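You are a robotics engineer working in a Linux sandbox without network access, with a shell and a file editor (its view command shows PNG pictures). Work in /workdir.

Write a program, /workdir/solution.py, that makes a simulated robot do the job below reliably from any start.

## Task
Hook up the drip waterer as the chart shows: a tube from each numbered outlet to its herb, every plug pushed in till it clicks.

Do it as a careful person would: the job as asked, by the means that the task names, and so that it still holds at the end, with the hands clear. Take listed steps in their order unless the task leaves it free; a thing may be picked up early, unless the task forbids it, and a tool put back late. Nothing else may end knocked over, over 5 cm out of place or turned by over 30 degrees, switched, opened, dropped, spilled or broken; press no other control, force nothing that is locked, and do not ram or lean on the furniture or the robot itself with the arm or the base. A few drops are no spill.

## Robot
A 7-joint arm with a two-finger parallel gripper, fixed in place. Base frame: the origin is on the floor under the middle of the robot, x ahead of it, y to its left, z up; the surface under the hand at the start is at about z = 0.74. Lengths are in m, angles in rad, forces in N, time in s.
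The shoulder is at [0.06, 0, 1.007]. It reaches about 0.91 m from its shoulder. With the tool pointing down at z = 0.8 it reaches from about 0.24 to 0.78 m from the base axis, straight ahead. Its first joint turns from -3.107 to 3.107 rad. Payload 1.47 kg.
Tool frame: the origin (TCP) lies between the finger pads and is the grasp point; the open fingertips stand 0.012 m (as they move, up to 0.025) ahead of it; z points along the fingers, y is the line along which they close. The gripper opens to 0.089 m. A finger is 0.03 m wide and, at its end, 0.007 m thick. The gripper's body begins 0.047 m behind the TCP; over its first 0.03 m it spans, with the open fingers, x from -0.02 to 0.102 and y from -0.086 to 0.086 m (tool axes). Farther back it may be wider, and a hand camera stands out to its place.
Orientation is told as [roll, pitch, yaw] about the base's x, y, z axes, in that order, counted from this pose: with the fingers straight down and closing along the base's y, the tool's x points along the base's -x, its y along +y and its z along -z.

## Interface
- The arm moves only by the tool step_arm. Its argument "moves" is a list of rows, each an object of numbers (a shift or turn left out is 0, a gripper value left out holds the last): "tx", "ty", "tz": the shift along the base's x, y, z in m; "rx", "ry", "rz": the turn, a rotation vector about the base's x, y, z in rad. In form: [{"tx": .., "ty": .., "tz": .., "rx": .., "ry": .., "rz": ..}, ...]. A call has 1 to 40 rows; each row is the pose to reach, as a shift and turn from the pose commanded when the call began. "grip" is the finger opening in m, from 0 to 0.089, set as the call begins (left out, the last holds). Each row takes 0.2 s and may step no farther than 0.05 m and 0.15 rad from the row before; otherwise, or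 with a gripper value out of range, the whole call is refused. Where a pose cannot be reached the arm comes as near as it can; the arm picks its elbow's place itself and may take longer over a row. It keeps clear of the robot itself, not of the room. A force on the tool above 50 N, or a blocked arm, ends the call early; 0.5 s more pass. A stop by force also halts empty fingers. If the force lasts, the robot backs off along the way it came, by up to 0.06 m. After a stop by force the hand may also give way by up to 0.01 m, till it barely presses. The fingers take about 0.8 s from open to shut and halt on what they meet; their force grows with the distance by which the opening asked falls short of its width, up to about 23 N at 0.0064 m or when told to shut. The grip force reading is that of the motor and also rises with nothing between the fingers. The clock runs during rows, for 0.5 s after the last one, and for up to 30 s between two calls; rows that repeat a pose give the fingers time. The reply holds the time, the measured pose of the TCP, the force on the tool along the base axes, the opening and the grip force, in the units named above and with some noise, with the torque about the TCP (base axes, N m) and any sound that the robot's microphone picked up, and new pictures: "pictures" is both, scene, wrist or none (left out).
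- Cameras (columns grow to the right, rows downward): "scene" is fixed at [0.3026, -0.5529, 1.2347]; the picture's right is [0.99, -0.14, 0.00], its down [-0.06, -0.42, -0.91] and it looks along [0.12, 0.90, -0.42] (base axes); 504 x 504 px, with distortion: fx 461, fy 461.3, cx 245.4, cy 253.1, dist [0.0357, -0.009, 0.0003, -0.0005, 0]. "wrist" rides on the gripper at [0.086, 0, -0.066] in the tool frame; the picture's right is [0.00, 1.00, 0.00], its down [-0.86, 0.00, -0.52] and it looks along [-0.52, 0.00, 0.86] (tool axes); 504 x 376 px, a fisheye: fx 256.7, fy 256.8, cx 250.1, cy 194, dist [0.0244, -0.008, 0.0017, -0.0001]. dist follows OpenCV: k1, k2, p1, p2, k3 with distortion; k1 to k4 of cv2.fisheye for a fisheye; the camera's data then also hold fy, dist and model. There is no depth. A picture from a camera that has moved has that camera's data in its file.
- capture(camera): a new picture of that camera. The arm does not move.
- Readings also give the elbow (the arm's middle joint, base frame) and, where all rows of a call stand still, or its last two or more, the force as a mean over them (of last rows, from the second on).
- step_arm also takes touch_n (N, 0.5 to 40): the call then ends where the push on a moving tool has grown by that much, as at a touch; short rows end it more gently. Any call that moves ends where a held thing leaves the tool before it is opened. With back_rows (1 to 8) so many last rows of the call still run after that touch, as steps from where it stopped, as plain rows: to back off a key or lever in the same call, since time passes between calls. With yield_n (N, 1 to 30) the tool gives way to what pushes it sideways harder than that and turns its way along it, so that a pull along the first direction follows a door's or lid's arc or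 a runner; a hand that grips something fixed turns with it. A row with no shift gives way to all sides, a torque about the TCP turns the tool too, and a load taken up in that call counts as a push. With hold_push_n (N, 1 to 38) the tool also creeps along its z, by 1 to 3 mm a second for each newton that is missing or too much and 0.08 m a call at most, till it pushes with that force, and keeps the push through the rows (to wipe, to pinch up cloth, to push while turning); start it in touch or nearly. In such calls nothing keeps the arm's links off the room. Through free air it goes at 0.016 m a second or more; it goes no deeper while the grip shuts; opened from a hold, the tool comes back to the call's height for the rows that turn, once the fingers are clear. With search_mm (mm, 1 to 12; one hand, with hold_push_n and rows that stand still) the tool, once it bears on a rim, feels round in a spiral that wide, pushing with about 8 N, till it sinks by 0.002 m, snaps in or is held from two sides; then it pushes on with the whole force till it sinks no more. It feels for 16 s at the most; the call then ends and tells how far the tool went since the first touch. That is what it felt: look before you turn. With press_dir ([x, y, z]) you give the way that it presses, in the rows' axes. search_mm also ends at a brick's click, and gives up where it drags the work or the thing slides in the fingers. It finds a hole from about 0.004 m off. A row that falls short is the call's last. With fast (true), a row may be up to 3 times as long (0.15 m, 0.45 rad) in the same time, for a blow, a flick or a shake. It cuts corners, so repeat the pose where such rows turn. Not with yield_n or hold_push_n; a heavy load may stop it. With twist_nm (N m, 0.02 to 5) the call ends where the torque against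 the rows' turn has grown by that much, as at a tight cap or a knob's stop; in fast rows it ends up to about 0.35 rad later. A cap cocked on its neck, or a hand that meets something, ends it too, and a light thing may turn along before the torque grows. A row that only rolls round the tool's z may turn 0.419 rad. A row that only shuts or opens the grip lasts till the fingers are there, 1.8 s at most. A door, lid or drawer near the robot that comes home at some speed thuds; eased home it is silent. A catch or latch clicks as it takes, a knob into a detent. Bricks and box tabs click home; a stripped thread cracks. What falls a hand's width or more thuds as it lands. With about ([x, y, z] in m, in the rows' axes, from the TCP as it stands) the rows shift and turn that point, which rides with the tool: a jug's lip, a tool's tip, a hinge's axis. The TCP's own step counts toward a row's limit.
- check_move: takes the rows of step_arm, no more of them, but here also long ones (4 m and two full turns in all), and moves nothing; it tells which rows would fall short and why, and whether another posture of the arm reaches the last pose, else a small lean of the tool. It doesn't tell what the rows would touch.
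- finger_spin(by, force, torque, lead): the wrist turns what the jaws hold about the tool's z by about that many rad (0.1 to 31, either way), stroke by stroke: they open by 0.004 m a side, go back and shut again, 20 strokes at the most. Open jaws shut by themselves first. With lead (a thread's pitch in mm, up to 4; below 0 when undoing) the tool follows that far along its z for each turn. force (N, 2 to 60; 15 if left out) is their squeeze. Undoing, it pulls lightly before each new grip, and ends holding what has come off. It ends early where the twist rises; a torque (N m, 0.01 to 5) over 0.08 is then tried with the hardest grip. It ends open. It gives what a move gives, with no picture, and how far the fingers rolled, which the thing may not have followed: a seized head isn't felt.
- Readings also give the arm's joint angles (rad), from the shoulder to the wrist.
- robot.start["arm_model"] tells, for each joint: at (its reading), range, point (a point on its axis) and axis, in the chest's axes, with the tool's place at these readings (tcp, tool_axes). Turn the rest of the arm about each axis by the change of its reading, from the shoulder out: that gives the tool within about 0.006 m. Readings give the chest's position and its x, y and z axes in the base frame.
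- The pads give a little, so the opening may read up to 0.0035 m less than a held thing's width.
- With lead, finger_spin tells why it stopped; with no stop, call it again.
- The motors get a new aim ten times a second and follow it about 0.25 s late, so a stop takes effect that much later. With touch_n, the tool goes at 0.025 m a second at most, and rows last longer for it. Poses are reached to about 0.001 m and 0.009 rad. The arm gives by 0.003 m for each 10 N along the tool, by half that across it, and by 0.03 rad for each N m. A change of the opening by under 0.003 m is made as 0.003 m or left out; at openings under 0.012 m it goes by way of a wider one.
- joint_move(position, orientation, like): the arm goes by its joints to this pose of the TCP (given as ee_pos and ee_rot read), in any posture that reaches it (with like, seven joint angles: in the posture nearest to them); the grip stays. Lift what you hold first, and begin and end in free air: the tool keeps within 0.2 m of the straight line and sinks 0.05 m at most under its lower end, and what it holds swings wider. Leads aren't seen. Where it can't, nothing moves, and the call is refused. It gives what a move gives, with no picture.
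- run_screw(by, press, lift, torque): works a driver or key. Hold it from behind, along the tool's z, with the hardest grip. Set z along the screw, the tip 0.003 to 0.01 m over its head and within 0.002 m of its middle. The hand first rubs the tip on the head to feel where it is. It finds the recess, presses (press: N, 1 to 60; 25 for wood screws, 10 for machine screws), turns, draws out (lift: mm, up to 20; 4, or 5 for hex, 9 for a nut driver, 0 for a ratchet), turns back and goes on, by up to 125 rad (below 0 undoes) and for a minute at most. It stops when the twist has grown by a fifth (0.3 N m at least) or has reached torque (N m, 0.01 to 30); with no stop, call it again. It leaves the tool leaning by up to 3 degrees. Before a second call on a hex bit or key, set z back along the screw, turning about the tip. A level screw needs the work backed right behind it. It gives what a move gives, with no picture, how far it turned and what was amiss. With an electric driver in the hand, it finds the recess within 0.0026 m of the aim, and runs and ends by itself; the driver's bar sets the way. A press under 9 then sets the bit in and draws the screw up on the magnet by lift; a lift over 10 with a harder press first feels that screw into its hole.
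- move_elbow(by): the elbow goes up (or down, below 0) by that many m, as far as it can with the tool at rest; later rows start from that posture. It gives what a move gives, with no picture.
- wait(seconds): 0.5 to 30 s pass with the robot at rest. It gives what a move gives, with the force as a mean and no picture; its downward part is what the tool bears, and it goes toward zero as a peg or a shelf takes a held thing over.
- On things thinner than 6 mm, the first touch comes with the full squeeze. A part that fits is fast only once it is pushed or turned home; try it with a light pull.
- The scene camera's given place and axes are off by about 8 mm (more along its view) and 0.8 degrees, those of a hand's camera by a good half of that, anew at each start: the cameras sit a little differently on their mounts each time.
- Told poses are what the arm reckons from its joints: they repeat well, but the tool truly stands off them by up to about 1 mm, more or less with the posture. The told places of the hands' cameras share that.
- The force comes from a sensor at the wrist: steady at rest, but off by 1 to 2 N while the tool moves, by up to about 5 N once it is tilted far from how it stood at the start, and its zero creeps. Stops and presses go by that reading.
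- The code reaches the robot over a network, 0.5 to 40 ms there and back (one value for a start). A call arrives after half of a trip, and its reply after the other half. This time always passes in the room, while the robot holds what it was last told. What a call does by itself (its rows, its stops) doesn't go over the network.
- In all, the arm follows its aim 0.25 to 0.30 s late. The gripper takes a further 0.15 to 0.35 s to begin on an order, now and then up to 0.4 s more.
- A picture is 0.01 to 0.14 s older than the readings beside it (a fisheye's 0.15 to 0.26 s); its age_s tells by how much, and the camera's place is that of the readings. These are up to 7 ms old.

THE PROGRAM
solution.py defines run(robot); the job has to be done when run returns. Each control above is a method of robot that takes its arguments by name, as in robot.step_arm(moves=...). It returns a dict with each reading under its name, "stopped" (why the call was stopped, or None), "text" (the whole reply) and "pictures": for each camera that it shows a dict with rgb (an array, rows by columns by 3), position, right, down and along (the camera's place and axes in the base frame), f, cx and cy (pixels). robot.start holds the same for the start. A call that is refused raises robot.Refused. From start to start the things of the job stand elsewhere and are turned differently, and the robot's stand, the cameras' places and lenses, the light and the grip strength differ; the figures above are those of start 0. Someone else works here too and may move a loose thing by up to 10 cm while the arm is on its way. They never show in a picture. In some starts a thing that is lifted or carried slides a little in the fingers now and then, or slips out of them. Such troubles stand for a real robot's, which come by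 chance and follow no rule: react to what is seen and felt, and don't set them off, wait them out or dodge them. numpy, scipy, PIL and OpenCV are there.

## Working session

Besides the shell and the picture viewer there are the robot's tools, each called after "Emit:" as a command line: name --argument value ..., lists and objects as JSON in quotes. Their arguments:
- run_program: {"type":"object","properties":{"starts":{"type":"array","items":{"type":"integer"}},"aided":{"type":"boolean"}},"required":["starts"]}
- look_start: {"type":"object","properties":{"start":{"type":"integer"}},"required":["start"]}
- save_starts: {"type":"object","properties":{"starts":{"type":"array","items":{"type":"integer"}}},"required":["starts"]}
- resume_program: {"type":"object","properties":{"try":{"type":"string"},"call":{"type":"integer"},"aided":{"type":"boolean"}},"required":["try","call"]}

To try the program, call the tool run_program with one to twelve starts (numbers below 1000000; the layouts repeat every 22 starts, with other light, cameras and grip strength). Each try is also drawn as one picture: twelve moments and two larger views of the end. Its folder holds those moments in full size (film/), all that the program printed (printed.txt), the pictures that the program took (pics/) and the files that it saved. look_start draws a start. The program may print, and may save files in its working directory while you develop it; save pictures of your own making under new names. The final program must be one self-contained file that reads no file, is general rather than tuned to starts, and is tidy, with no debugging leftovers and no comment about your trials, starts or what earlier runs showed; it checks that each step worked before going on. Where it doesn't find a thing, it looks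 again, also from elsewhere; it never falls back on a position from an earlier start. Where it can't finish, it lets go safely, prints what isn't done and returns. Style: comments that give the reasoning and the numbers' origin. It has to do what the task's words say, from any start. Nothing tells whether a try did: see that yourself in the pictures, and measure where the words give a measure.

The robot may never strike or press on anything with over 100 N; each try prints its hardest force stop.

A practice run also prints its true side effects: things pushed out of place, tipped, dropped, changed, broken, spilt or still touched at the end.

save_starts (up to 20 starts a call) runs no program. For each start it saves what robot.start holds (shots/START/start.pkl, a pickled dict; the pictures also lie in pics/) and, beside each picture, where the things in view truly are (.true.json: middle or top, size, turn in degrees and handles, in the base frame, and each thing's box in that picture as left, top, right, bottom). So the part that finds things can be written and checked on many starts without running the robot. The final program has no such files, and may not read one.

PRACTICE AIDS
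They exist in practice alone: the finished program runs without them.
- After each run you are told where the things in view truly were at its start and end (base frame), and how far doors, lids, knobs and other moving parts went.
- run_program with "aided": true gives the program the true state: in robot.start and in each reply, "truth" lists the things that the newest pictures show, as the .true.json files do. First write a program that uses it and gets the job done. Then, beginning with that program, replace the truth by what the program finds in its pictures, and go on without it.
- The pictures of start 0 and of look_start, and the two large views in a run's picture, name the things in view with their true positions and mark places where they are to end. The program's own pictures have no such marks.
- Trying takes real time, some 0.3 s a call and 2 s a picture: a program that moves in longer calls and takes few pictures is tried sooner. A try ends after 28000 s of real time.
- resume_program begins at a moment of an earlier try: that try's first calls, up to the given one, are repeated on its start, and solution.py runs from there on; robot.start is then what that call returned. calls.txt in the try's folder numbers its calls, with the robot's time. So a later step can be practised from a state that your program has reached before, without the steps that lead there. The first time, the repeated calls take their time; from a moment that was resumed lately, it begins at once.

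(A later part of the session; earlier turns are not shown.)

```bash
cd /workdir && cat src/e_*.py src/f_*.py src/g_*.py
```

```text
# ---------------------------------------------------------------- tubes

class Tracer:
    """Follows tubes through a block of space in which each cell tells how far the views agree on 'dark line'."""
    LAYER = 0.004
    LAYERS = range(-24, 26)     # above the table, and below it for loops that hang over its edge
    STEPS = 70
    STRIDE = TUBE_LENGTH / STEPS
    FLOOR = TABLE + TUBE_R

    def __init__(self, survey, boxes):
        self.survey = survey
        self.cost = np.empty((len(self.LAYERS),) + survey.SHAPE, np.uint8)
        cells = survey.point(np.moveaxis(np.indices(survey.SHAPE), 0, -1), 0.0)
        solid = np.zeros(survey.SHAPE, bool)
        for box in boxes:
            u, v, _ = np.moveaxis(box.frame.to_local(cells), -1, 0)
            solid |= (u > CUBE - 0.002) & (u < box.depth) & (np.abs(v) < box.width / 2)
        beyond = ~survey.on_table() & (survey.frame.to_local(cells)[..., 0] < -0.15)
        self.floor = self.FLOOR + beyond * self.LAYERS[0] * self.LAYER
        for cost, k in zip(self.cost, self.LAYERS):
            doubt, count = survey.level('no_tube', self.FLOOR + k * self.LAYER)
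            # Where no view can tell, a tube is neither likely nor ruled out.
            cost[:] = 255 * np.where(solid, 1, np.sqrt((doubt * count + 0.3 * 0.3) / (count + 0.3)))

    def cost_at(self, points):
        cell = self.survey.cell(points)
        layer = (points[..., 2] - self.FLOOR) / self.LAYER - self.LAYERS[0]
        return ndimage.map_coordinates(self.cost, [layer, cell[..., 0], cell[..., 1]], float, order=1, mode='nearest') / 255

    def floor_at(self, points):
        return ndimage.map_coordinates(self.floor, self.survey.cell(points).T, order=0, mode='nearest')

    def follow(self, start, targets):
        """Beam search from a plug's rear: cost and path of one tube's length to each target, and last to anywhere."""
        stride = self.STRIDE
        turns, tilts = (a.ravel() * DEG for a in np.meshgrid([0, 6, -6, 13, -13, 22, -22], [0, 9, -9]))
        bending = 1.0 * (turns / (22 * DEG)) ** 2 + 0.12 * (tilts / (9 * DEG)) ** 2
        ends = np.array([plug.rear for plug in targets + [start]])
        ends[:, 2] = np.maximum(ends[:, 2], self.floor_at(ends))
        pos = ends[-1:]
        yaw, pitch, cost = np.array([start.heading + np.pi]), np.array([-start.pitch]), np.zeros(1)
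        history, arrivals = [(pos, None)], {}
        for step in range(1, self.STEPS + 6):
            parent = np.repeat(np.arange(len(pos)), len(turns))
            yaw, pitch = (yaw[:, None] + turns).ravel(), (pitch[:, None] + tilts).ravel()
            way = np.c_[np.cos(yaw) * np.cos(pitch), np.sin(yaw) * np.cos(pitch), np.sin(pitch)]
            new = pos[parent] + stride * way
            sunk = np.maximum(self.floor_at(new) - new[:, 2], 0)
            pitch[sunk > 0] = 0.0
            new[:, 2] += sunk
            doubt = (self.cost_at(new) + self.cost_at((new + pos[parent]) / 2)) / 2
            cost = (cost[parent] + np.tile(bending, len(pos)) + doubt + 2 * doubt ** 2 + 2 * np.abs(new[:, 2] - self.FLOOR)
                    + 99 * (sunk > stride))
            # Of paths that reach the same spot in the same direction only the cheapest goes on, and of those
            # in one neighbourhood only a few dozen, which leaves room for a tube that shows badly for a while.
            order = np.argsort(cost)
            order = order[cost[order] < cost.min() + 40]
            key = np.round(np.c_[new[order] / [0.0035, 0.0035, 0.008], yaw[order] / 0.25]).astype(np.int64)
            order = order[np.sort(np.unique(key @ [10 ** 9, 10 ** 6, 10 ** 3, 1], return_index=True)[1])]
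            region = np.round(new[order, :2] / 0.03).astype(np.int64) @ [1000, 1]
            by_region = np.argsort(region, kind='stable')
            rank = np.arange(len(order)) - np.searchsorted(region[by_region], region[by_region])
            keep = order[np.sort(by_region[rank < 40])[:900]]
            pos, yaw, pitch, cost = new[keep], yaw[keep], pitch[keep], cost[keep]
            history.append((pos, parent[keep]))
            if step == self.STEPS:
                arrivals[len(targets)] = (cost.min(), step, cost.argmin())
            if step >= self.STEPS - 6:
                for k, target in enumerate(targets):
                    gap = ends[k] - pos
                    left = gap @ ahead(target.heading)
                    total = (cost * self.STEPS / step + (gap @ left_of(target.heading) / 0.002) ** 2 + (gap[:, 2] / 0.006) ** 2
                             + (wrap(yaw - target.heading) / 0.35) ** 2 + 99 * (np.abs(left) > 0.6 * stride)
                             + ((step * stride + left - TUBE_LENGTH) / 0.007) ** 2)
                    best = total.argmin()
                    if total[best] < arrivals.get(k, (np.inf,))[0]:
                        arrivals[k] = (total[best], step, best)
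        results = []
        for k in range(len(targets) + 1):
            total, step, index = arrivals[k]
            path = []
            for points, parent in history[step::-1]:
                path.append(points[index])
                index = None if parent is None else parent[index]
            results.append((total, np.array(path[::-1])))
        return results


def pairings(items):
    if not items:
        yield []
    for k in range(1, len(items)):
        for rest in pairings(items[1:k] + items[k + 1:]):
            yield [(items[0], items[k])] + rest


def link_plugs(tracer, plugs, bias):
    """Pairs the plugs up by their tubes and turns each the right way round. `bias[a, b]` adds to a pair's cost."""
    lost = 110      # a tube that is there costs 25 to 60; beyond this a trace says no more than 'not found'
    ends = []
    for k, plug in enumerate(plugs):
        options = [] if plug.hidden else [plug] if plug.socket else [plug, plug.reversed()]
        # The tube's end is the one where the dark goes on beyond the length of a stem.
        doubts = [tracer.cost_at(p.rear - np.array([0.008, 0.012, 0.016])[:, None] * p.axis).mean()
                  - 0.2 * (p is plug and plug.way_known) for p in options]
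        ends += [(k, p, 40 * (doubt - min(doubts))) for p, doubt in zip(options, doubts) if doubt < min(doubts) + 0.3]
    found = [tracer.follow(end, [p for _, p, _ in ends]) for _, end, _ in ends]
    links = {pair: [(99 * lost,)] for pair in itertools.combinations(range(len(plugs)), 2)}
    for a, (k, end, doubt) in enumerate(ends):
        for b, (m, other, other_doubt) in enumerate(ends):
            if k < m:
                (there, path), (back, back_path) = found[a][b], found[b][a]
                cost, path = min(there, back) + min(abs(there - back), 8) / 2, path if there <= back else back_path[::-1]
                paths = (path, path[::-1]) if cost < lost else (found[a][-1][1], found[b][-1][1])
                # However badly it shows, a tube can't span more than its length.
                cost = min(cost, lost) + lost * (norm(end.rear - other.rear) > TUBE_LENGTH + 0.02)
                links[k, m].append((cost + doubt + other_doubt, end, other, *paths))
        cost, path = found[a][-1]
        unseen = Plug(path[-1] + (path[-1] - path[-2]) * (COLLAR + BODY / 2) / tracer.STRIDE, bearing(path[-1] - path[-3]))
        for m in range(k + 1, len(plugs)):
            if plugs[m].hidden:
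                links[k, m].append((min(cost + 20, lost) + doubt, end, unseen, path, path[::-1]))
    links = {pair: min(options, key=lambda option: option[0]) for pair, options in links.items()}
    ranked = sorted((sum(links[pair][0] + bias[pair] for pair in pairing), pairing)
                    for pairing in pairings(list(range(len(plugs)))))
    for total, pairing in ranked[::-1]:
        for a, b in pairing:
            plugs[a].regret[plugs[b]] = plugs[b].regret[plugs[a]] = total - ranked[0][0]
    for a, b in ranked[0][1]:
        cost, first, second, path, back_path = links[a, b]
        for plug, end, mate, points in ((plugs[a], first, plugs[b], path), (plugs[b], second, plugs[a], back_path)):
            plug.centre, plug.heading, plug.pitch, plug.mate, plug.tube = end.centre, end.heading, end.pitch, mate, points
            plug.cost = cost  #dbg


# ---------------------------------------------------------------- the chart and the labels

def hue_of(colour, white):
    """Colour against the white beside it, without its brightness."""
    shares = np.asarray(colour) / white
    return shares / shares.sum()


def chart_colours(view, row):
    """The swatch that each of the chart's lines ends in, from the first line down; None if it can't be read."""
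    # The picture is straightened onto a plane about where the chart leans, 0.33 behind the sockets.
    up, left = np.meshgrid(np.arange(0.25, -0.25, -0.00125), np.arange(0.4, -0.4, -0.00125), indexing='ij')
    rgb = view.sample(view.rgb, row.to_base(np.stack([0.33 + 0.45 * up, left, TABLE + 0.2 + 0.9 * up], -1)))
    rgb = cv2.GaussianBlur(rgb, (0, 0), 1.0)
    paper = cv2.blur(cv2.morphologyEx(rgb, cv2.MORPH_CLOSE, disc(41)), (9, 9)) + 1
    shares = rgb / paper
    coloured = (np.ptp(shares, axis=-1) > 0.2 * shares.max(-1)) & (np.ptp(paper, axis=-1) < 0.3 * paper.max(-1))
    labels, _ = ndimage.label(ndimage.binary_opening(coloured, np.ones((3, 3))))
    places, hues = [], []
    for k, window in enumerate(ndimage.find_objects(labels)):
        spot = labels[window] == k + 1
        if 14 < spot.shape[0] < 50 and 7 < spot.shape[1] < spot.shape[0] and spot.mean() > 0.6:
            places.append(np.array([(w.start + w.stop) / 2 for w in window]))
            hues.append(hue_of(np.median(shares[window][ndimage.binary_erosion(spot)], axis=0), 1.0))
    # The lines are numbered 1 to 5 from the top: an evenly spaced column of five upright, unlike swatches.
    for first, last in itertools.permutations(places, 2):
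        way = (last - first) / 4
        if 20 < way[0] < 70 and abs(way[1]) < 0.4 * way[0]:
            gaps = norm(first + np.arange(5)[:, None, None] * way - np.array(places))
            column = np.array(hues)[gaps.argmin(1)]
            if gaps.min(1).max() < 0.22 * way[0] and np.ptp(column, axis=0).max() > 0.15:
                return column
    return None


def tag_colour(views, socket):
    """The colour tag at the left end of the white label, 0.07 by 0.022, that sits above a herb's socket."""
    up, left = np.meshgrid(np.arange(55, 5, -1) * 0.001, np.arange(55, -55, -1) * 0.001, indexing='ij')
    points = socket.box.frame.to_base(np.stack([np.full_like(up, CUBE), left + socket.offset, up + SOCKET_Z], -1))
    readings = []
    for view in views:
        way = points[25, 20] - view.pos
        facing = way @ ahead(socket.heading) / norm(way) ** 2
        if facing > 0.4 and view.sample(view.seen, points[10:40, 5:95]).min() > 0.5:
            rgb = view.sample(view.rgb, points)
            white = cv2.blur(cv2.dilate(rgb.min(-1), np.ones((1, 3))), (69, 21))[15:36, 51:72]
            row, column = np.add(np.unravel_index(white.argmax(), white.shape), (15, 51))
            paper = np.percentile(rgb[row - 9:row + 10, column - 30:column + 30], 85, axis=(0, 1))
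            tag = np.median(rgb[row - 6:row + 7, column - 43:column - 36], axis=(0, 1))
            readings.append((facing, hue_of(tag, paper)))
    return max(readings, key=lambda r: r[0])[1] if readings else None


def match_herbs(swatches, tags):
    """For each line of the chart the index of its herb; None unless every tag is clearly nearest to one swatch."""
    if swatches is None or any(tag is None for tag in tags):
        return None
    gaps = norm(swatches[:, None] - np.array(tags))
    ranked = sorted((gaps[range(5), order].sum(), order) for order in itertools.permutations(range(5)))
    clear = ranked[1][0] - ranked[0][0] > 0.05 and gaps[range(5), ranked[0][1]].max() < 0.15
    return ranked[0][1] if clear else None


# ---------------------------------------------------------------- grasps

TIP = 0.025             # how far the nearly shut fingertips stand ahead of the TCP
PAD = 0.015             # half a finger's width
FINGER = 0.007          # its thickness
PLUG_GAP = 0.021        # the opening with which the fingers come down round a plug
TUBE_GAP = 0.014        # and round a tube
TWIST = 0.22            # how far a plug is twisted to and fro as it goes in


def hand_points(opening):
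    """Points over the fingers, their links, the palm and the camera, in the tool frame."""
    half = opening / 2
    blocks = [((-PAD, PAD), (half, half + FINGER), (-0.014, TIP)), ((-0.011, 0.011), (half, half + 0.012), (-0.014, 0.01)),
              ((-0.035, 0.035), (0.0, 0.049), (-0.12, -0.047)), ((0.072, 0.105), (0.0, 0.022), (-0.095, -0.055))]
    for t in np.linspace(0, 1, 5):
        y, z = half + 0.012 + t * (0.048 - half), -0.014 - t * 0.026
        blocks.append(((-0.008, 0.008), (y, y), (z, z)))
    points = np.concatenate([list(itertools.product(*[np.linspace(a, b, int((b - a) / 0.015) + 2) for a, b in block]))
                             for block in blocks])
    return np.r_[points, points * [1, -1, 1]]


HAND = hand_points(PLUG_GAP)
OPEN_HAND = hand_points(WIDE_OPEN)


def room_for(hand, pose, boxes):
    return min(box.distance(pose.pos + hand @ pose.axes.T, from_above=True).min() for box in boxes)


def strain(pose):
    """0 for an easy pose, 1 or more for one that the arm can't take."""
    stretch = pose.stretch()
    return max(0.0, (stretch - 0.55) / 0.08, (0.28 - stretch) / 0.07, (abs(pose.wrist_turn()) - 2.4) / 0.4)


def awkwardness(pose, boxes):
    """Cost of bringing the hand down to a pose, infinite if it would touch a box or is out of reach."""
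    if strain(pose) >= 1:
        return np.inf
    room = room_for(HAND, pose, boxes)
    return np.inf if room < 0.003 else strain(pose) ** 2 + max(0.0, 1 - room / 0.01)


def lowest_tip(axes):
    """Height of the fingertips' lowest corner over the TCP."""
    return min(np.array([x, y * (PLUG_GAP / 2 + FINGER), TIP]) @ axes[2] for x in (-PAD, PAD) for y in (-1, 1))


def pinch_pose(point, heading, lean, roll, tip_z):
    """The pads' lowest corner is `tip_z` high, and the middle of their ends is over the line through `point`."""
    pose = Pose(point, heading, lean, roll)
    up = attitude(heading, 0.0, roll) @ [0, 0, -1]
    return pose.shifted(up * (tip_z - point[2] - lowest_tip(pose.axes)) / up[2] - ahead(heading) * TIP * np.sin(lean))


def lies_well(plug):
    """Neither hanging over the table's edge nor standing on end."""
    return plug.centre[2] > TABLE - 0.002 and abs(plug.pitch) < 16 * DEG


class Hold:
    """Where a plug sits between the pads: its shoulder in the tool frame, and the lean at which it is level."""

    def __init__(self, pose, plug):
        self.shoulder = (plug.shoulder - pose.pos) @ pose.axes * [1, 0, 1]
        self.lean = pose.lean - plug.pitch

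    def pose_for(self, shoulder, heading, roll=0.0):
        pose = Pose(shoulder, heading, self.lean, roll)
        return pose.shifted(-pose.axes @ self.shoulder)

    def match(self, view):
        """Shifts the plug to where its outline shows between the fingers; returns the contrast across that outline."""
        axis, aside = np.array([np.cos(self.lean), 0, np.sin(self.lean)]), np.array([0.0, 1.0, 0.0])
        eye = (view.pos - view.tool_pos) @ view.tool_axes
        points, outward = [], []
        for along, radius, offsets in ((STEM, 0.002, (0, 0.0006, 0.0012)), (0, PLUG_R, (0.0043, 0.005, 0.0057, 0.0064))):
            # The ends of stem and body are seen from ahead, so each shows up to its lower edge.
            centre = self.shoulder + along * axis
            lower = np.cross(axis, aside) * np.tanh(50 * (eye - centre) @ axis / norm(eye - centre))
            points += [centre + y * aside + np.sqrt(radius ** 2 - y * y) * lower for y in np.r_[offsets, np.negative(offsets)]]
            outward += [axis] * (2 * len(offsets))
        for along, side in itertools.product((0.0045, 0.0065, 0.0085), (-aside, aside)):
            points.append(self.shoulder + along * axis + STEM_R * side)
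            outward.append(side)
        shifts = (np.arange(-0.012, 0.012, 0.0003)[:, None, None] * axis
                  + np.arange(-0.002, 0.0021, 0.0002)[:, None] * aside).reshape(-1, 1, 3)
        # In the colour channel that is lowest against the wood, black and orange are both dark.
        image = cv2.GaussianBlur((view.rgb / view.wood).min(-1).astype(np.float32), (0, 0), 0.7)
        inside, outside = (view.sample(image, view.tool_pos + (points + shifts + gap * np.array(outward)) @ view.tool_axes.T)
                           for gap in (-0.0006, 0.0006))
        contrast = np.clip(outside - inside, 0, 1).mean(1)
        best = np.argmax(contrast - 4 * norm(shifts[:, 0]))
        say('in hand', round(contrast[best], 2), (shifts[best, 0] @ axis * 1000).round(1), (shifts[best, 0, 1] * 1000).round(1))  #dbg
        if contrast[best] > 0.1:
            self.shoulder = self.shoulder + shifts[best, 0]
        return contrast[best]

    def lower(self, drop, axes):
        """The plug turned out lower in the hand by `drop`. It moves along the line of sight, which pictures leave open."""
        sight = (self.shoulder - CAMERA_IN_TOOL) * [1, 0, 1]
        self.shoulder = self.shoulder - sight * drop / (axes @ sight)[2]


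def insertion_roll(hold, socket, boxes):
    """The roll about the plug's axis that suits a socket best, with room to twist either way, and its cost."""
    options = []
    for roll in np.array([0, 12, -12, 24, -24, 36, -36]) * DEG:
        # The pads end 0.002 behind the shoulder, so the hand is tried a little short of home.
        poses = [hold.pose_for(socket.mouth - ahead(socket.heading) * 0.004, socket.heading, roll + twist)
                 for twist in (-TWIST, TWIST)]
        options.append((max(awkwardness(pose, boxes) for pose in poses) + 0.6 * abs(roll), roll))
        if options[-1][0] < 0.7 and roll == 0:
            break
    return min(options)


def plan_plug_grasp(plug, socket, boxes):
    """Cost and pose of the grasp from which the plug can go into the socket: camera ahead, hand leaning back."""
    best = (np.inf, None)
    for lean in np.array([18, 25, 32, 39]) * DEG:
        point = plug.shoulder - ahead(plug.heading) * (PAD * np.cos(lean) + 0.002)
        tip_z = max(plug.centre[2] - PLUG_R, TABLE) + 0.0008
        poses = [pinch_pose(point, plug.heading, lean, roll, tip_z) for roll in np.array([0, 9, -9]) * DEG]
        cost, pose = min(((awkwardness(p, boxes) + 3 * abs(p.roll) + 2 * (lean - 18 * DEG), p) for p in poses),
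                         key=lambda option: option[0])
        if cost < best[0]:
            cost += insertion_roll(Hold(pose, plug), socket, boxes)[0]
            best = min(best, (cost, pose), key=lambda option: option[0])
    return best


def plan_pinch(point, heading, boxes, leans, rolls, tip_z):
    """Cost and pose of a grasp that only serves to move something; the camera may face either way."""
    poses = [pinch_pose(point, way, lean * DEG, roll * DEG, tip_z)
             for way in (heading, wrap(heading + np.pi)) for lean in leans for roll in rolls]
    return min(((awkwardness(p, boxes) + abs(p.lean) + 2 * abs(p.roll) + 0.05 * abs(p.wrist_turn()), p) for p in poses),
               key=lambda option: option[0])


class Clutter:
    """Everything on the table but one plug and the first `own` metres of its tube, as seen from above."""

    def __init__(self, plugs, plug, own):
        points = []
        for other in plugs:
            if other is not plug:
                outline = [other.centre + other.axis * s + left_of(other.heading) * t
                           for s in (-0.01, -0.003, 0.003, 0.01) for t in (-0.005, 0.005)]
                points.append(np.array(outline + [other.centre + other.axis * s for s in (-0.018, 0.016, 0.021)])[:, :2])
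            # Each plug answers for its half of the tube, where the trace from it is surest.
            tube = other.tube[:Tracer.STEPS // 2 + 3]
            along = np.r_[np.arange(len(tube)), np.arange(len(tube) - 1) + 0.5] * Tracer.STRIDE
            from_plug = along if other is plug else TUBE_LENGTH - along if other is plug.mate else along + own
            points.append(np.concatenate([tube, (tube[1:] + tube[:-1]) / 2])[from_plug >= own, :2])
        self.tree = cKDTree(np.concatenate(points))

    def room(self, centres, headings, spots=(-0.016, -0.007, 0.002, 0.011)):
        """Free width on either side of a plug lying there, or of a piece of tube."""
        ways = np.stack([np.cos(headings), np.sin(headings)], -1)
        points = np.asarray(centres)[..., None, :2] + np.array(spots)[:, None] * ways[..., None, :]
        return self.tree.query(points)[0].min(-1) - TUBE_R


def free_width(view, plug):
    """How far to either side of a plug the bare table reaches, in a picture taken from straight above it."""
    along, aside = np.arange(-0.023, 0.022, 0.001), np.arange(-0.03, 0.0301, 0.0005)
    points = Frame(plug.centre, plug.heading).grid(along, aside, plug.centre[2] - 0.002)
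    taken = np.maximum(view.sample(view.rubber, points), view.sample(view.orange, points)) > 0.5
    taken &= np.abs(aside) > np.where(np.abs(along) < BODY / 2 + 0.003, PLUG_R + 0.0025, 0.0075)[:, None]
    return np.abs(aside)[ndimage.binary_opening(taken, np.ones((3, 3))).any(0)].min(initial=0.03)


def lies_reversed(view, plug):
    """True if, seen from close above, the tube leaves the end that was taken for the stem and not the other."""
    def runs_on(end):
        fans = [end.rear - np.arange(0.006, 0.026, 0.002)[:, None] * ahead(end.heading + turn) for turn in np.linspace(-0.5, 0.5, 11)]
        return view.sample(view.rubber, np.array(fans)).mean(1).max()
    return runs_on(plug.reversed()) > runs_on(plug) + 0.5


def dragged(chain, shifts):
    """Where a chain of points ends up when its first one is pulled along each of the shifts."""
    chains = np.repeat(chain[None, :, :2], len(shifts), axis=0)
    lengths = norm(np.diff(chain, axis=0))
    for _ in range(20):
        chains[:, 0] += shifts[:, :2] / 20
        for k, length in enumerate(lengths):
            link = chains[:, k + 1] - chains[:, k]
            chains[:, k + 1] = chains[:, k] + link * (length / np.maximum(norm(link), 1e-6))[:, None]
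    return chains
```

```bash
cd /workdir && cat src/h_*.py; cat mk.py ed.py lg.sh mm.py off.py; ls; ls runs | tail -20
```

```text
# ---------------------------------------------------------------- what is where

class Setback(Exception):
    """A step didn't work out: the hand has to let go, and the bench has to be looked over again."""


class Bench:
    # Camera places (u, v) in the row's frame. They are staggered, so that no tube runs along all baselines.
    SWEEP = [(0.0, 0.28), (-0.14, 0.22), (-0.22, 0.03), (0.03, -0.05), (-0.12, -0.25), (0.02, -0.38)]
    SECOND_LOOK = [(-0.16, -0.45), (-0.30, -0.20), (-0.07, 0.08), (-0.30, 0.25), (-0.10, 0.45)]

    def __init__(self, arm):
        self.arm, self.mount, self.boxes = arm, np.zeros(6), make_boxes()
        self.row = None         # frame at the middle outlet, facing the row of boxes
        self.partner = {}       # the socket at the other end of each socket's tube, by the chart
        self.plugs = []
        self.survey = self.to_edge = None

    def view(self):
        return View(self.arm.reply, self.mount)

    def look(self, camera, heading, lean):
        """A picture with open fingers from as near to a place of the camera as the arm gets with ease."""
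        pose = Pose(camera, heading, lean)
        pose = pose.shifted(-pose.axes @ CAMERA_IN_TOOL).within_reach(0.26, 0.61)
        while pose.pos[2] < FREE_Z and room_for(OPEN_HAND, pose, self.boxes) < 0.025:
            pose = pose.shifted(0.01 * UP).within_reach(0.26, 0.61)
        if not self.arm.travel(pose, rest=2, grip=WIDE_OPEN, pictures='wrist'):
            self.arm.shift([0, 0, 0], rest=2, pictures='wrist')
        return self.view()

    def sweep(self, spots, z=1.10):
        """Pictures from several places, each tilted so that the sockets stay inside its upper edge."""
        places = [self.row.to_base([u, v, z]) for u, v in spots]
        order = range(len(spots))[::1 if norm(places[0] - self.arm.pos) < norm(places[-1] - self.arm.pos) else -1]
        return [self.look(places[k], self.row.heading, np.arctan2(0.09 - spots[k][0], z - 0.81) - 10 * DEG) for k in order]

    def find_row(self):
        """The tubes lie in front of the boxes and along them, which tells where to look for those."""
        frame, here = tube_bundle(self.view()), bearing(self.arm.pos - SHOULDER)
        for swing in (0, -0.8, 0.8, -1.6, 1.6, -2.2):
            if frame is None:
                heading = np.clip(here + swing, -2.2, 2.2)
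                frame = tube_bundle(self.look(at_height(SHOULDER + 0.45 * ahead(heading), 1.2), heading, 12 * DEG))
            if frame is not None:
                views = [self.look(frame.to_base([0.12, 0, 1.2]), frame.heading, 12 * DEG)]
                frame = tube_bundle(views[0]) or frame
                self.row = Frame(frame.to_base([0.14, 0, 0]), frame.heading)
                if self.place_boxes(views + self.sweep([(0, -0.2), (0, 0.2)], 1.17), views):
                    ends = sorted((s.mouth for s in self.sockets), key=lambda p: p @ left_of(self.row.heading))
                    self.row = Frame(self.boxes[0].frame.origin, bearing(ends[-1] - ends[0]) - np.pi / 2)
                    return views
                frame = None
        raise Setback('the waterer and the herb boxes were not found')

    def place_boxes(self, views, kept=None):
        for spots in ([], [(0.02, -0.3), (0.04, 0.0), (0.02, 0.3)], [(0.09, 0.25), (0.1, -0.02), (0.09, -0.3)]):
            views = views + (self.sweep(spots, 1.15) if spots else [])
            if find_boxes(views, self.row, self.boxes):
                if kept is not None:
                    kept[:] = views
                return True
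        return False

    @property
    def sockets(self):
        return [socket for box in self.boxes for socket in box.sockets]

    def study(self):
        """The first look round: the boxes, the camera's own place, the tubes and the chart."""
        high = self.find_row()
        views = self.sweep(self.SWEEP)
        for _ in range(2):
            plugs = find_plugs(Survey(views, self.row), self.inside_a_box)
            if len(plugs) >= 5:
                self.mount = calibrate(high + views, plugs, self.mount)
        say('mount', self.mount.round(4))  #dbg
        self.take_stock(views)
        self.read_chart(views)

    def read_chart(self, views):
        outlets, herbs = self.sockets[:5], self.sockets[5:]
        for v, z, lean in ((0.0, 1.27, 58), (-0.12, 1.25, 62), (0.12, 1.22, 62), (-0.25, 1.27, 58)):
            swatches = chart_colours(self.look(self.row.to_base([0, v, z]), self.row.heading, lean * DEG), self.row)
            order = match_herbs(swatches, [tag_colour(views, herb) for herb in herbs])
            if order:
                for outlet, k in zip(outlets, order):
                    herbs[k].name = f'the herb of {outlet.name}'
                    self.partner.update({outlet: herbs[k], herbs[k]: outlet})
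                return
            if swatches is not None:
                views = views + [self.look(box.frame.to_base([-0.14, v / 4, 1.04]), box.frame.heading, 36 * DEG)
                                 for box in self.boxes[1:]]
        raise Setback('the chart could not be matched with the labels')

    def inside_a_box(self, point):
        """The labels' red and orange tags are no plugs."""
        return min(box.distance(point) for box in self.boxes) < 0.004

    def take_stock(self, views=None):
        """Finds the boxes, all ten plugs and the tubes between them anew."""
        if not views:
            self.arm.raise_elbow()
            self.arm.wait(3)        # a tube that was let go goes on sliding for a moment
            views = self.sweep(self.SWEEP)
        if not self.place_boxes(views):
            raise Setback('the boxes were not found again')
        for more in ([], self.SECOND_LOOK):
            views = views + (self.sweep(more, 1.05) if more else [])
            self.survey = Survey(views, self.row)
            for socket in self.sockets:
                socket.plugged = unexplained_orange(views, socket.seated_plug(), []) > (0.25 if socket.plugged else 0.6)
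                socket.clicked = socket.clicked and socket.plugged
            plugs = [socket.seated_plug() for socket in self.sockets if socket.plugged]
            plugs += find_plugs(self.survey, self.inside_a_box, plugs, 10 - len(plugs))
            if len(plugs) < (7 if more else 10):
                continue
            while len(plugs) < 10:
                plugs.append(Plug(self.row.origin, 0.0))
                plugs[-1].hidden = True
            link_plugs(Tracer(self.survey, self.boxes), plugs, self.recognise(plugs))
            if more or min(sorted(plug.regret.values())[1] for plug in plugs) > 25:
                break
        else:
            raise Setback(f'only {len(plugs)} of the ten plugs were found')
        self.old = self.plugs  #dbg
        self.plugs = plugs
        self.to_edge = ndimage.distance_transform_edt(self.survey.on_table()) * self.survey.STEP
        keep('stock', self, plugs)  #dbg

    def recognise(self, plugs):
        """What the last look says against each pair of plugs being one tube's, given that most things stay put."""
        def move_cost(old, new):
            way = norm(old.centre - new.centre)
            if old.socket or new.socket:
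                return 0 if old.socket is new.socket else 200
            if old.hidden or new.hidden:
                return 40
            return 60 * way if old.handled else min(40 * min(way / 0.008, 1) ** 2 + 300 * way, 100)

        def least(costs):
            return costs[linear_sum_assignment(costs)].sum()

        if not self.plugs:
            return np.zeros((10, 10))
        costs = np.array([[move_cost(old, new) for new in plugs] for old in self.plugs], float)
        same = np.array([[costs[i, k] + least(np.delete(np.delete(costs, i, 0), k, 1)) for k in range(10)]
                         for i in range(10)]) - least(costs)
        for old, k in zip(self.plugs, linear_sum_assignment(costs)[1]):
            plug = plugs[k]
            if plug.hidden and old.hidden:
                plug.troubles = old.troubles
            elif norm(old.centre - plug.centre) < 0.012 and abs(np.sin(old.heading - plug.heading)) < 0.4:
                if np.cos(old.heading - plug.heading) < 0:
                    plug.heading, plug.pitch = wrap(plug.heading + np.pi), -plug.pitch
                plug.troubles, plug.way_known = old.troubles, True
        regrets = np.array([[min(old.regret.get(mate, np.inf), 200) if old is not mate else np.inf for mate in self.plugs]
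                            for old in self.plugs])
        # A wrong pairing changes two pairs at least, so each of them carries half.
        return (same[:, None, :, None] + same[None, :, None, :] + regrets[:, :, None, None]).min((0, 1)) / 2

    def edge_distance(self, points):
        return ndimage.map_coordinates(self.to_edge, np.moveaxis(self.survey.cell(np.atleast_2d(points)), -1, 0), order=1)

    def open_links(self):
        """The outlets that have no tube to their herb yet."""
        linked = [plug.socket for plug in self.plugs if plug.socket and plug.mate.socket is self.partner[plug.socket]
                  and plug.socket.clicked and plug.mate.socket.clicked]
        return [outlet for outlet in self.sockets[:5] if outlet not in linked]
import sys
from dev import build
s=build()
if len(sys.argv)>1 and sys.argv[1]=='final':
    s=''.join(l for l in s.splitlines(True) if '#dbg' not in l)
    import re; s=re.sub(r'\n\n\n(?= +\S)','\n\n',s)
else:
    s=s.replace('def run(robot):','def run_(robot):')+"\n\ndef run(robot):\n    import sys; sys.path.insert(0,'/workdir')\n    import dev; dev.devrun(globals(),robot)\n"
open('solution.py','w').write(s)
def sub(f,old,new,cnt=1):
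    f='/workdir/src/'+[x for x in __import__('os').listdir('/workdir/src') if x.startswith(f)][0]
    s=open(f).read(); assert s.count(old)>=1,(f,old[:60]); open(f,'w').write(s.replace(old,new) if cnt==0 else s.replace(old,new,cnt))
def between(f,a,b,new):
    f='/workdir/src/'+[x for x in __import__('os').listdir('/workdir/src') if x.startswith(f)][0]
    s=open(f).read(); i=s.index(a); j=s.index(b,i) if b else len(s); open(f,'w').write(s[:i]+new+s[j:])
#!/bin/bash
grep -v '^  #' runs/$1/log.txt | sed 's/the herb of outlet/herb/; s/ \+/ /g' | cut -c1-${2:-150}
import sys
from mont import mont
fs=[];L=[]
run=sys.argv[1]
for a in sys.argv[2:]:
    s,ks=a.split(':')
    for k in ks.split(','): fs.append(f'runs/{run}_start{s}/map{int(k):02d}.png'); L.append(f'{s}:{k}')
mont(fs,2,'v/a.png',1,L)
from dev import *
core(globals()); say=lambda *a:print('   ',*a); keep=lambda *a:None
np.set_printoptions(precision=3,suppress=True,linewidth=200)
_R={}
def rep(d):
    if d not in _R:
        _R.clear(); out=[]; f=open(f'runs/{d}/replies.pkl','rb')
        while True:
            try: out.append(pickle.load(f))
            except Exception: break
        _R[d]=out
    return _R[d]
def reply(d,n):
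    r=dict(rep(d)[n][2]); r['pictures']={c:dict(p,rgb=cv2.imdecode(p['rgb'],1)[...,::-1].copy()) for c,p in r['pictures'].items()}; return r
def job_at(d,k):
    s=state(f'runs/{d}',k,globals()); j=Job(type('R',(),dict(start=reply(d,s['calls'][-1])))()); b=j.bench
    b.mount,b.boxes,b.row,b.partner,b.plugs=s['mount'],s['boxes'],s['row'],s['partner'],s['plugs']; b.old=s['old']; b.calls=s['calls']
    b.survey=Survey([View(reply(d,n),b.mount) for n in s['calls']],b.row)
    b.to_edge=ndimage.distance_transform_edt(b.survey.on_table())*b.survey.STEP
    return j
def before_line(d,text):
    "call numbers of the last picture before each log line that begins so, with the stock number"
    out=[];n=k=0
    for l in open(f'runs/{d}/log.txt'):
        if l.startswith('  #') and ' PIC ' in l: n=int(l.split()[0][1:])
        if l.startswith('stock'): k=int(l.split()[1])
        if l.startswith(text): out.append((n,k))
    return out
def bgr(v): return np.clip(v.rgb[...,::-1],0,255).astype(np.uint8)
def grey(a): return cv2.cvtColor(np.clip(a*255,0,255).astype(np.uint8),cv2.COLOR_GRAY2BGR)
__pycache__
cal0.npy
dev.py
ed.py
lg.sh
lib0.py
mk.py
mm.py
mont.py
off.py
pics
rp.py
runs
shots
solution.py
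src
src_021
start0
t1.py
t10.py
t11.py
t12.py
t13.py
t2.py
t3.py
t4.py
t5.py
t6.py
t7.py
t8.py
t9.py
tl.py
v
016_start39
016_start41
017_start0
018_start0
019_start22
019_start41
020_start22
020_start41
021_start22
021_start41
022_start22
023_start22
024_start22
025_start22
026_start22
026_start23
026_start24
026_start25
026_start26
026_start41
```

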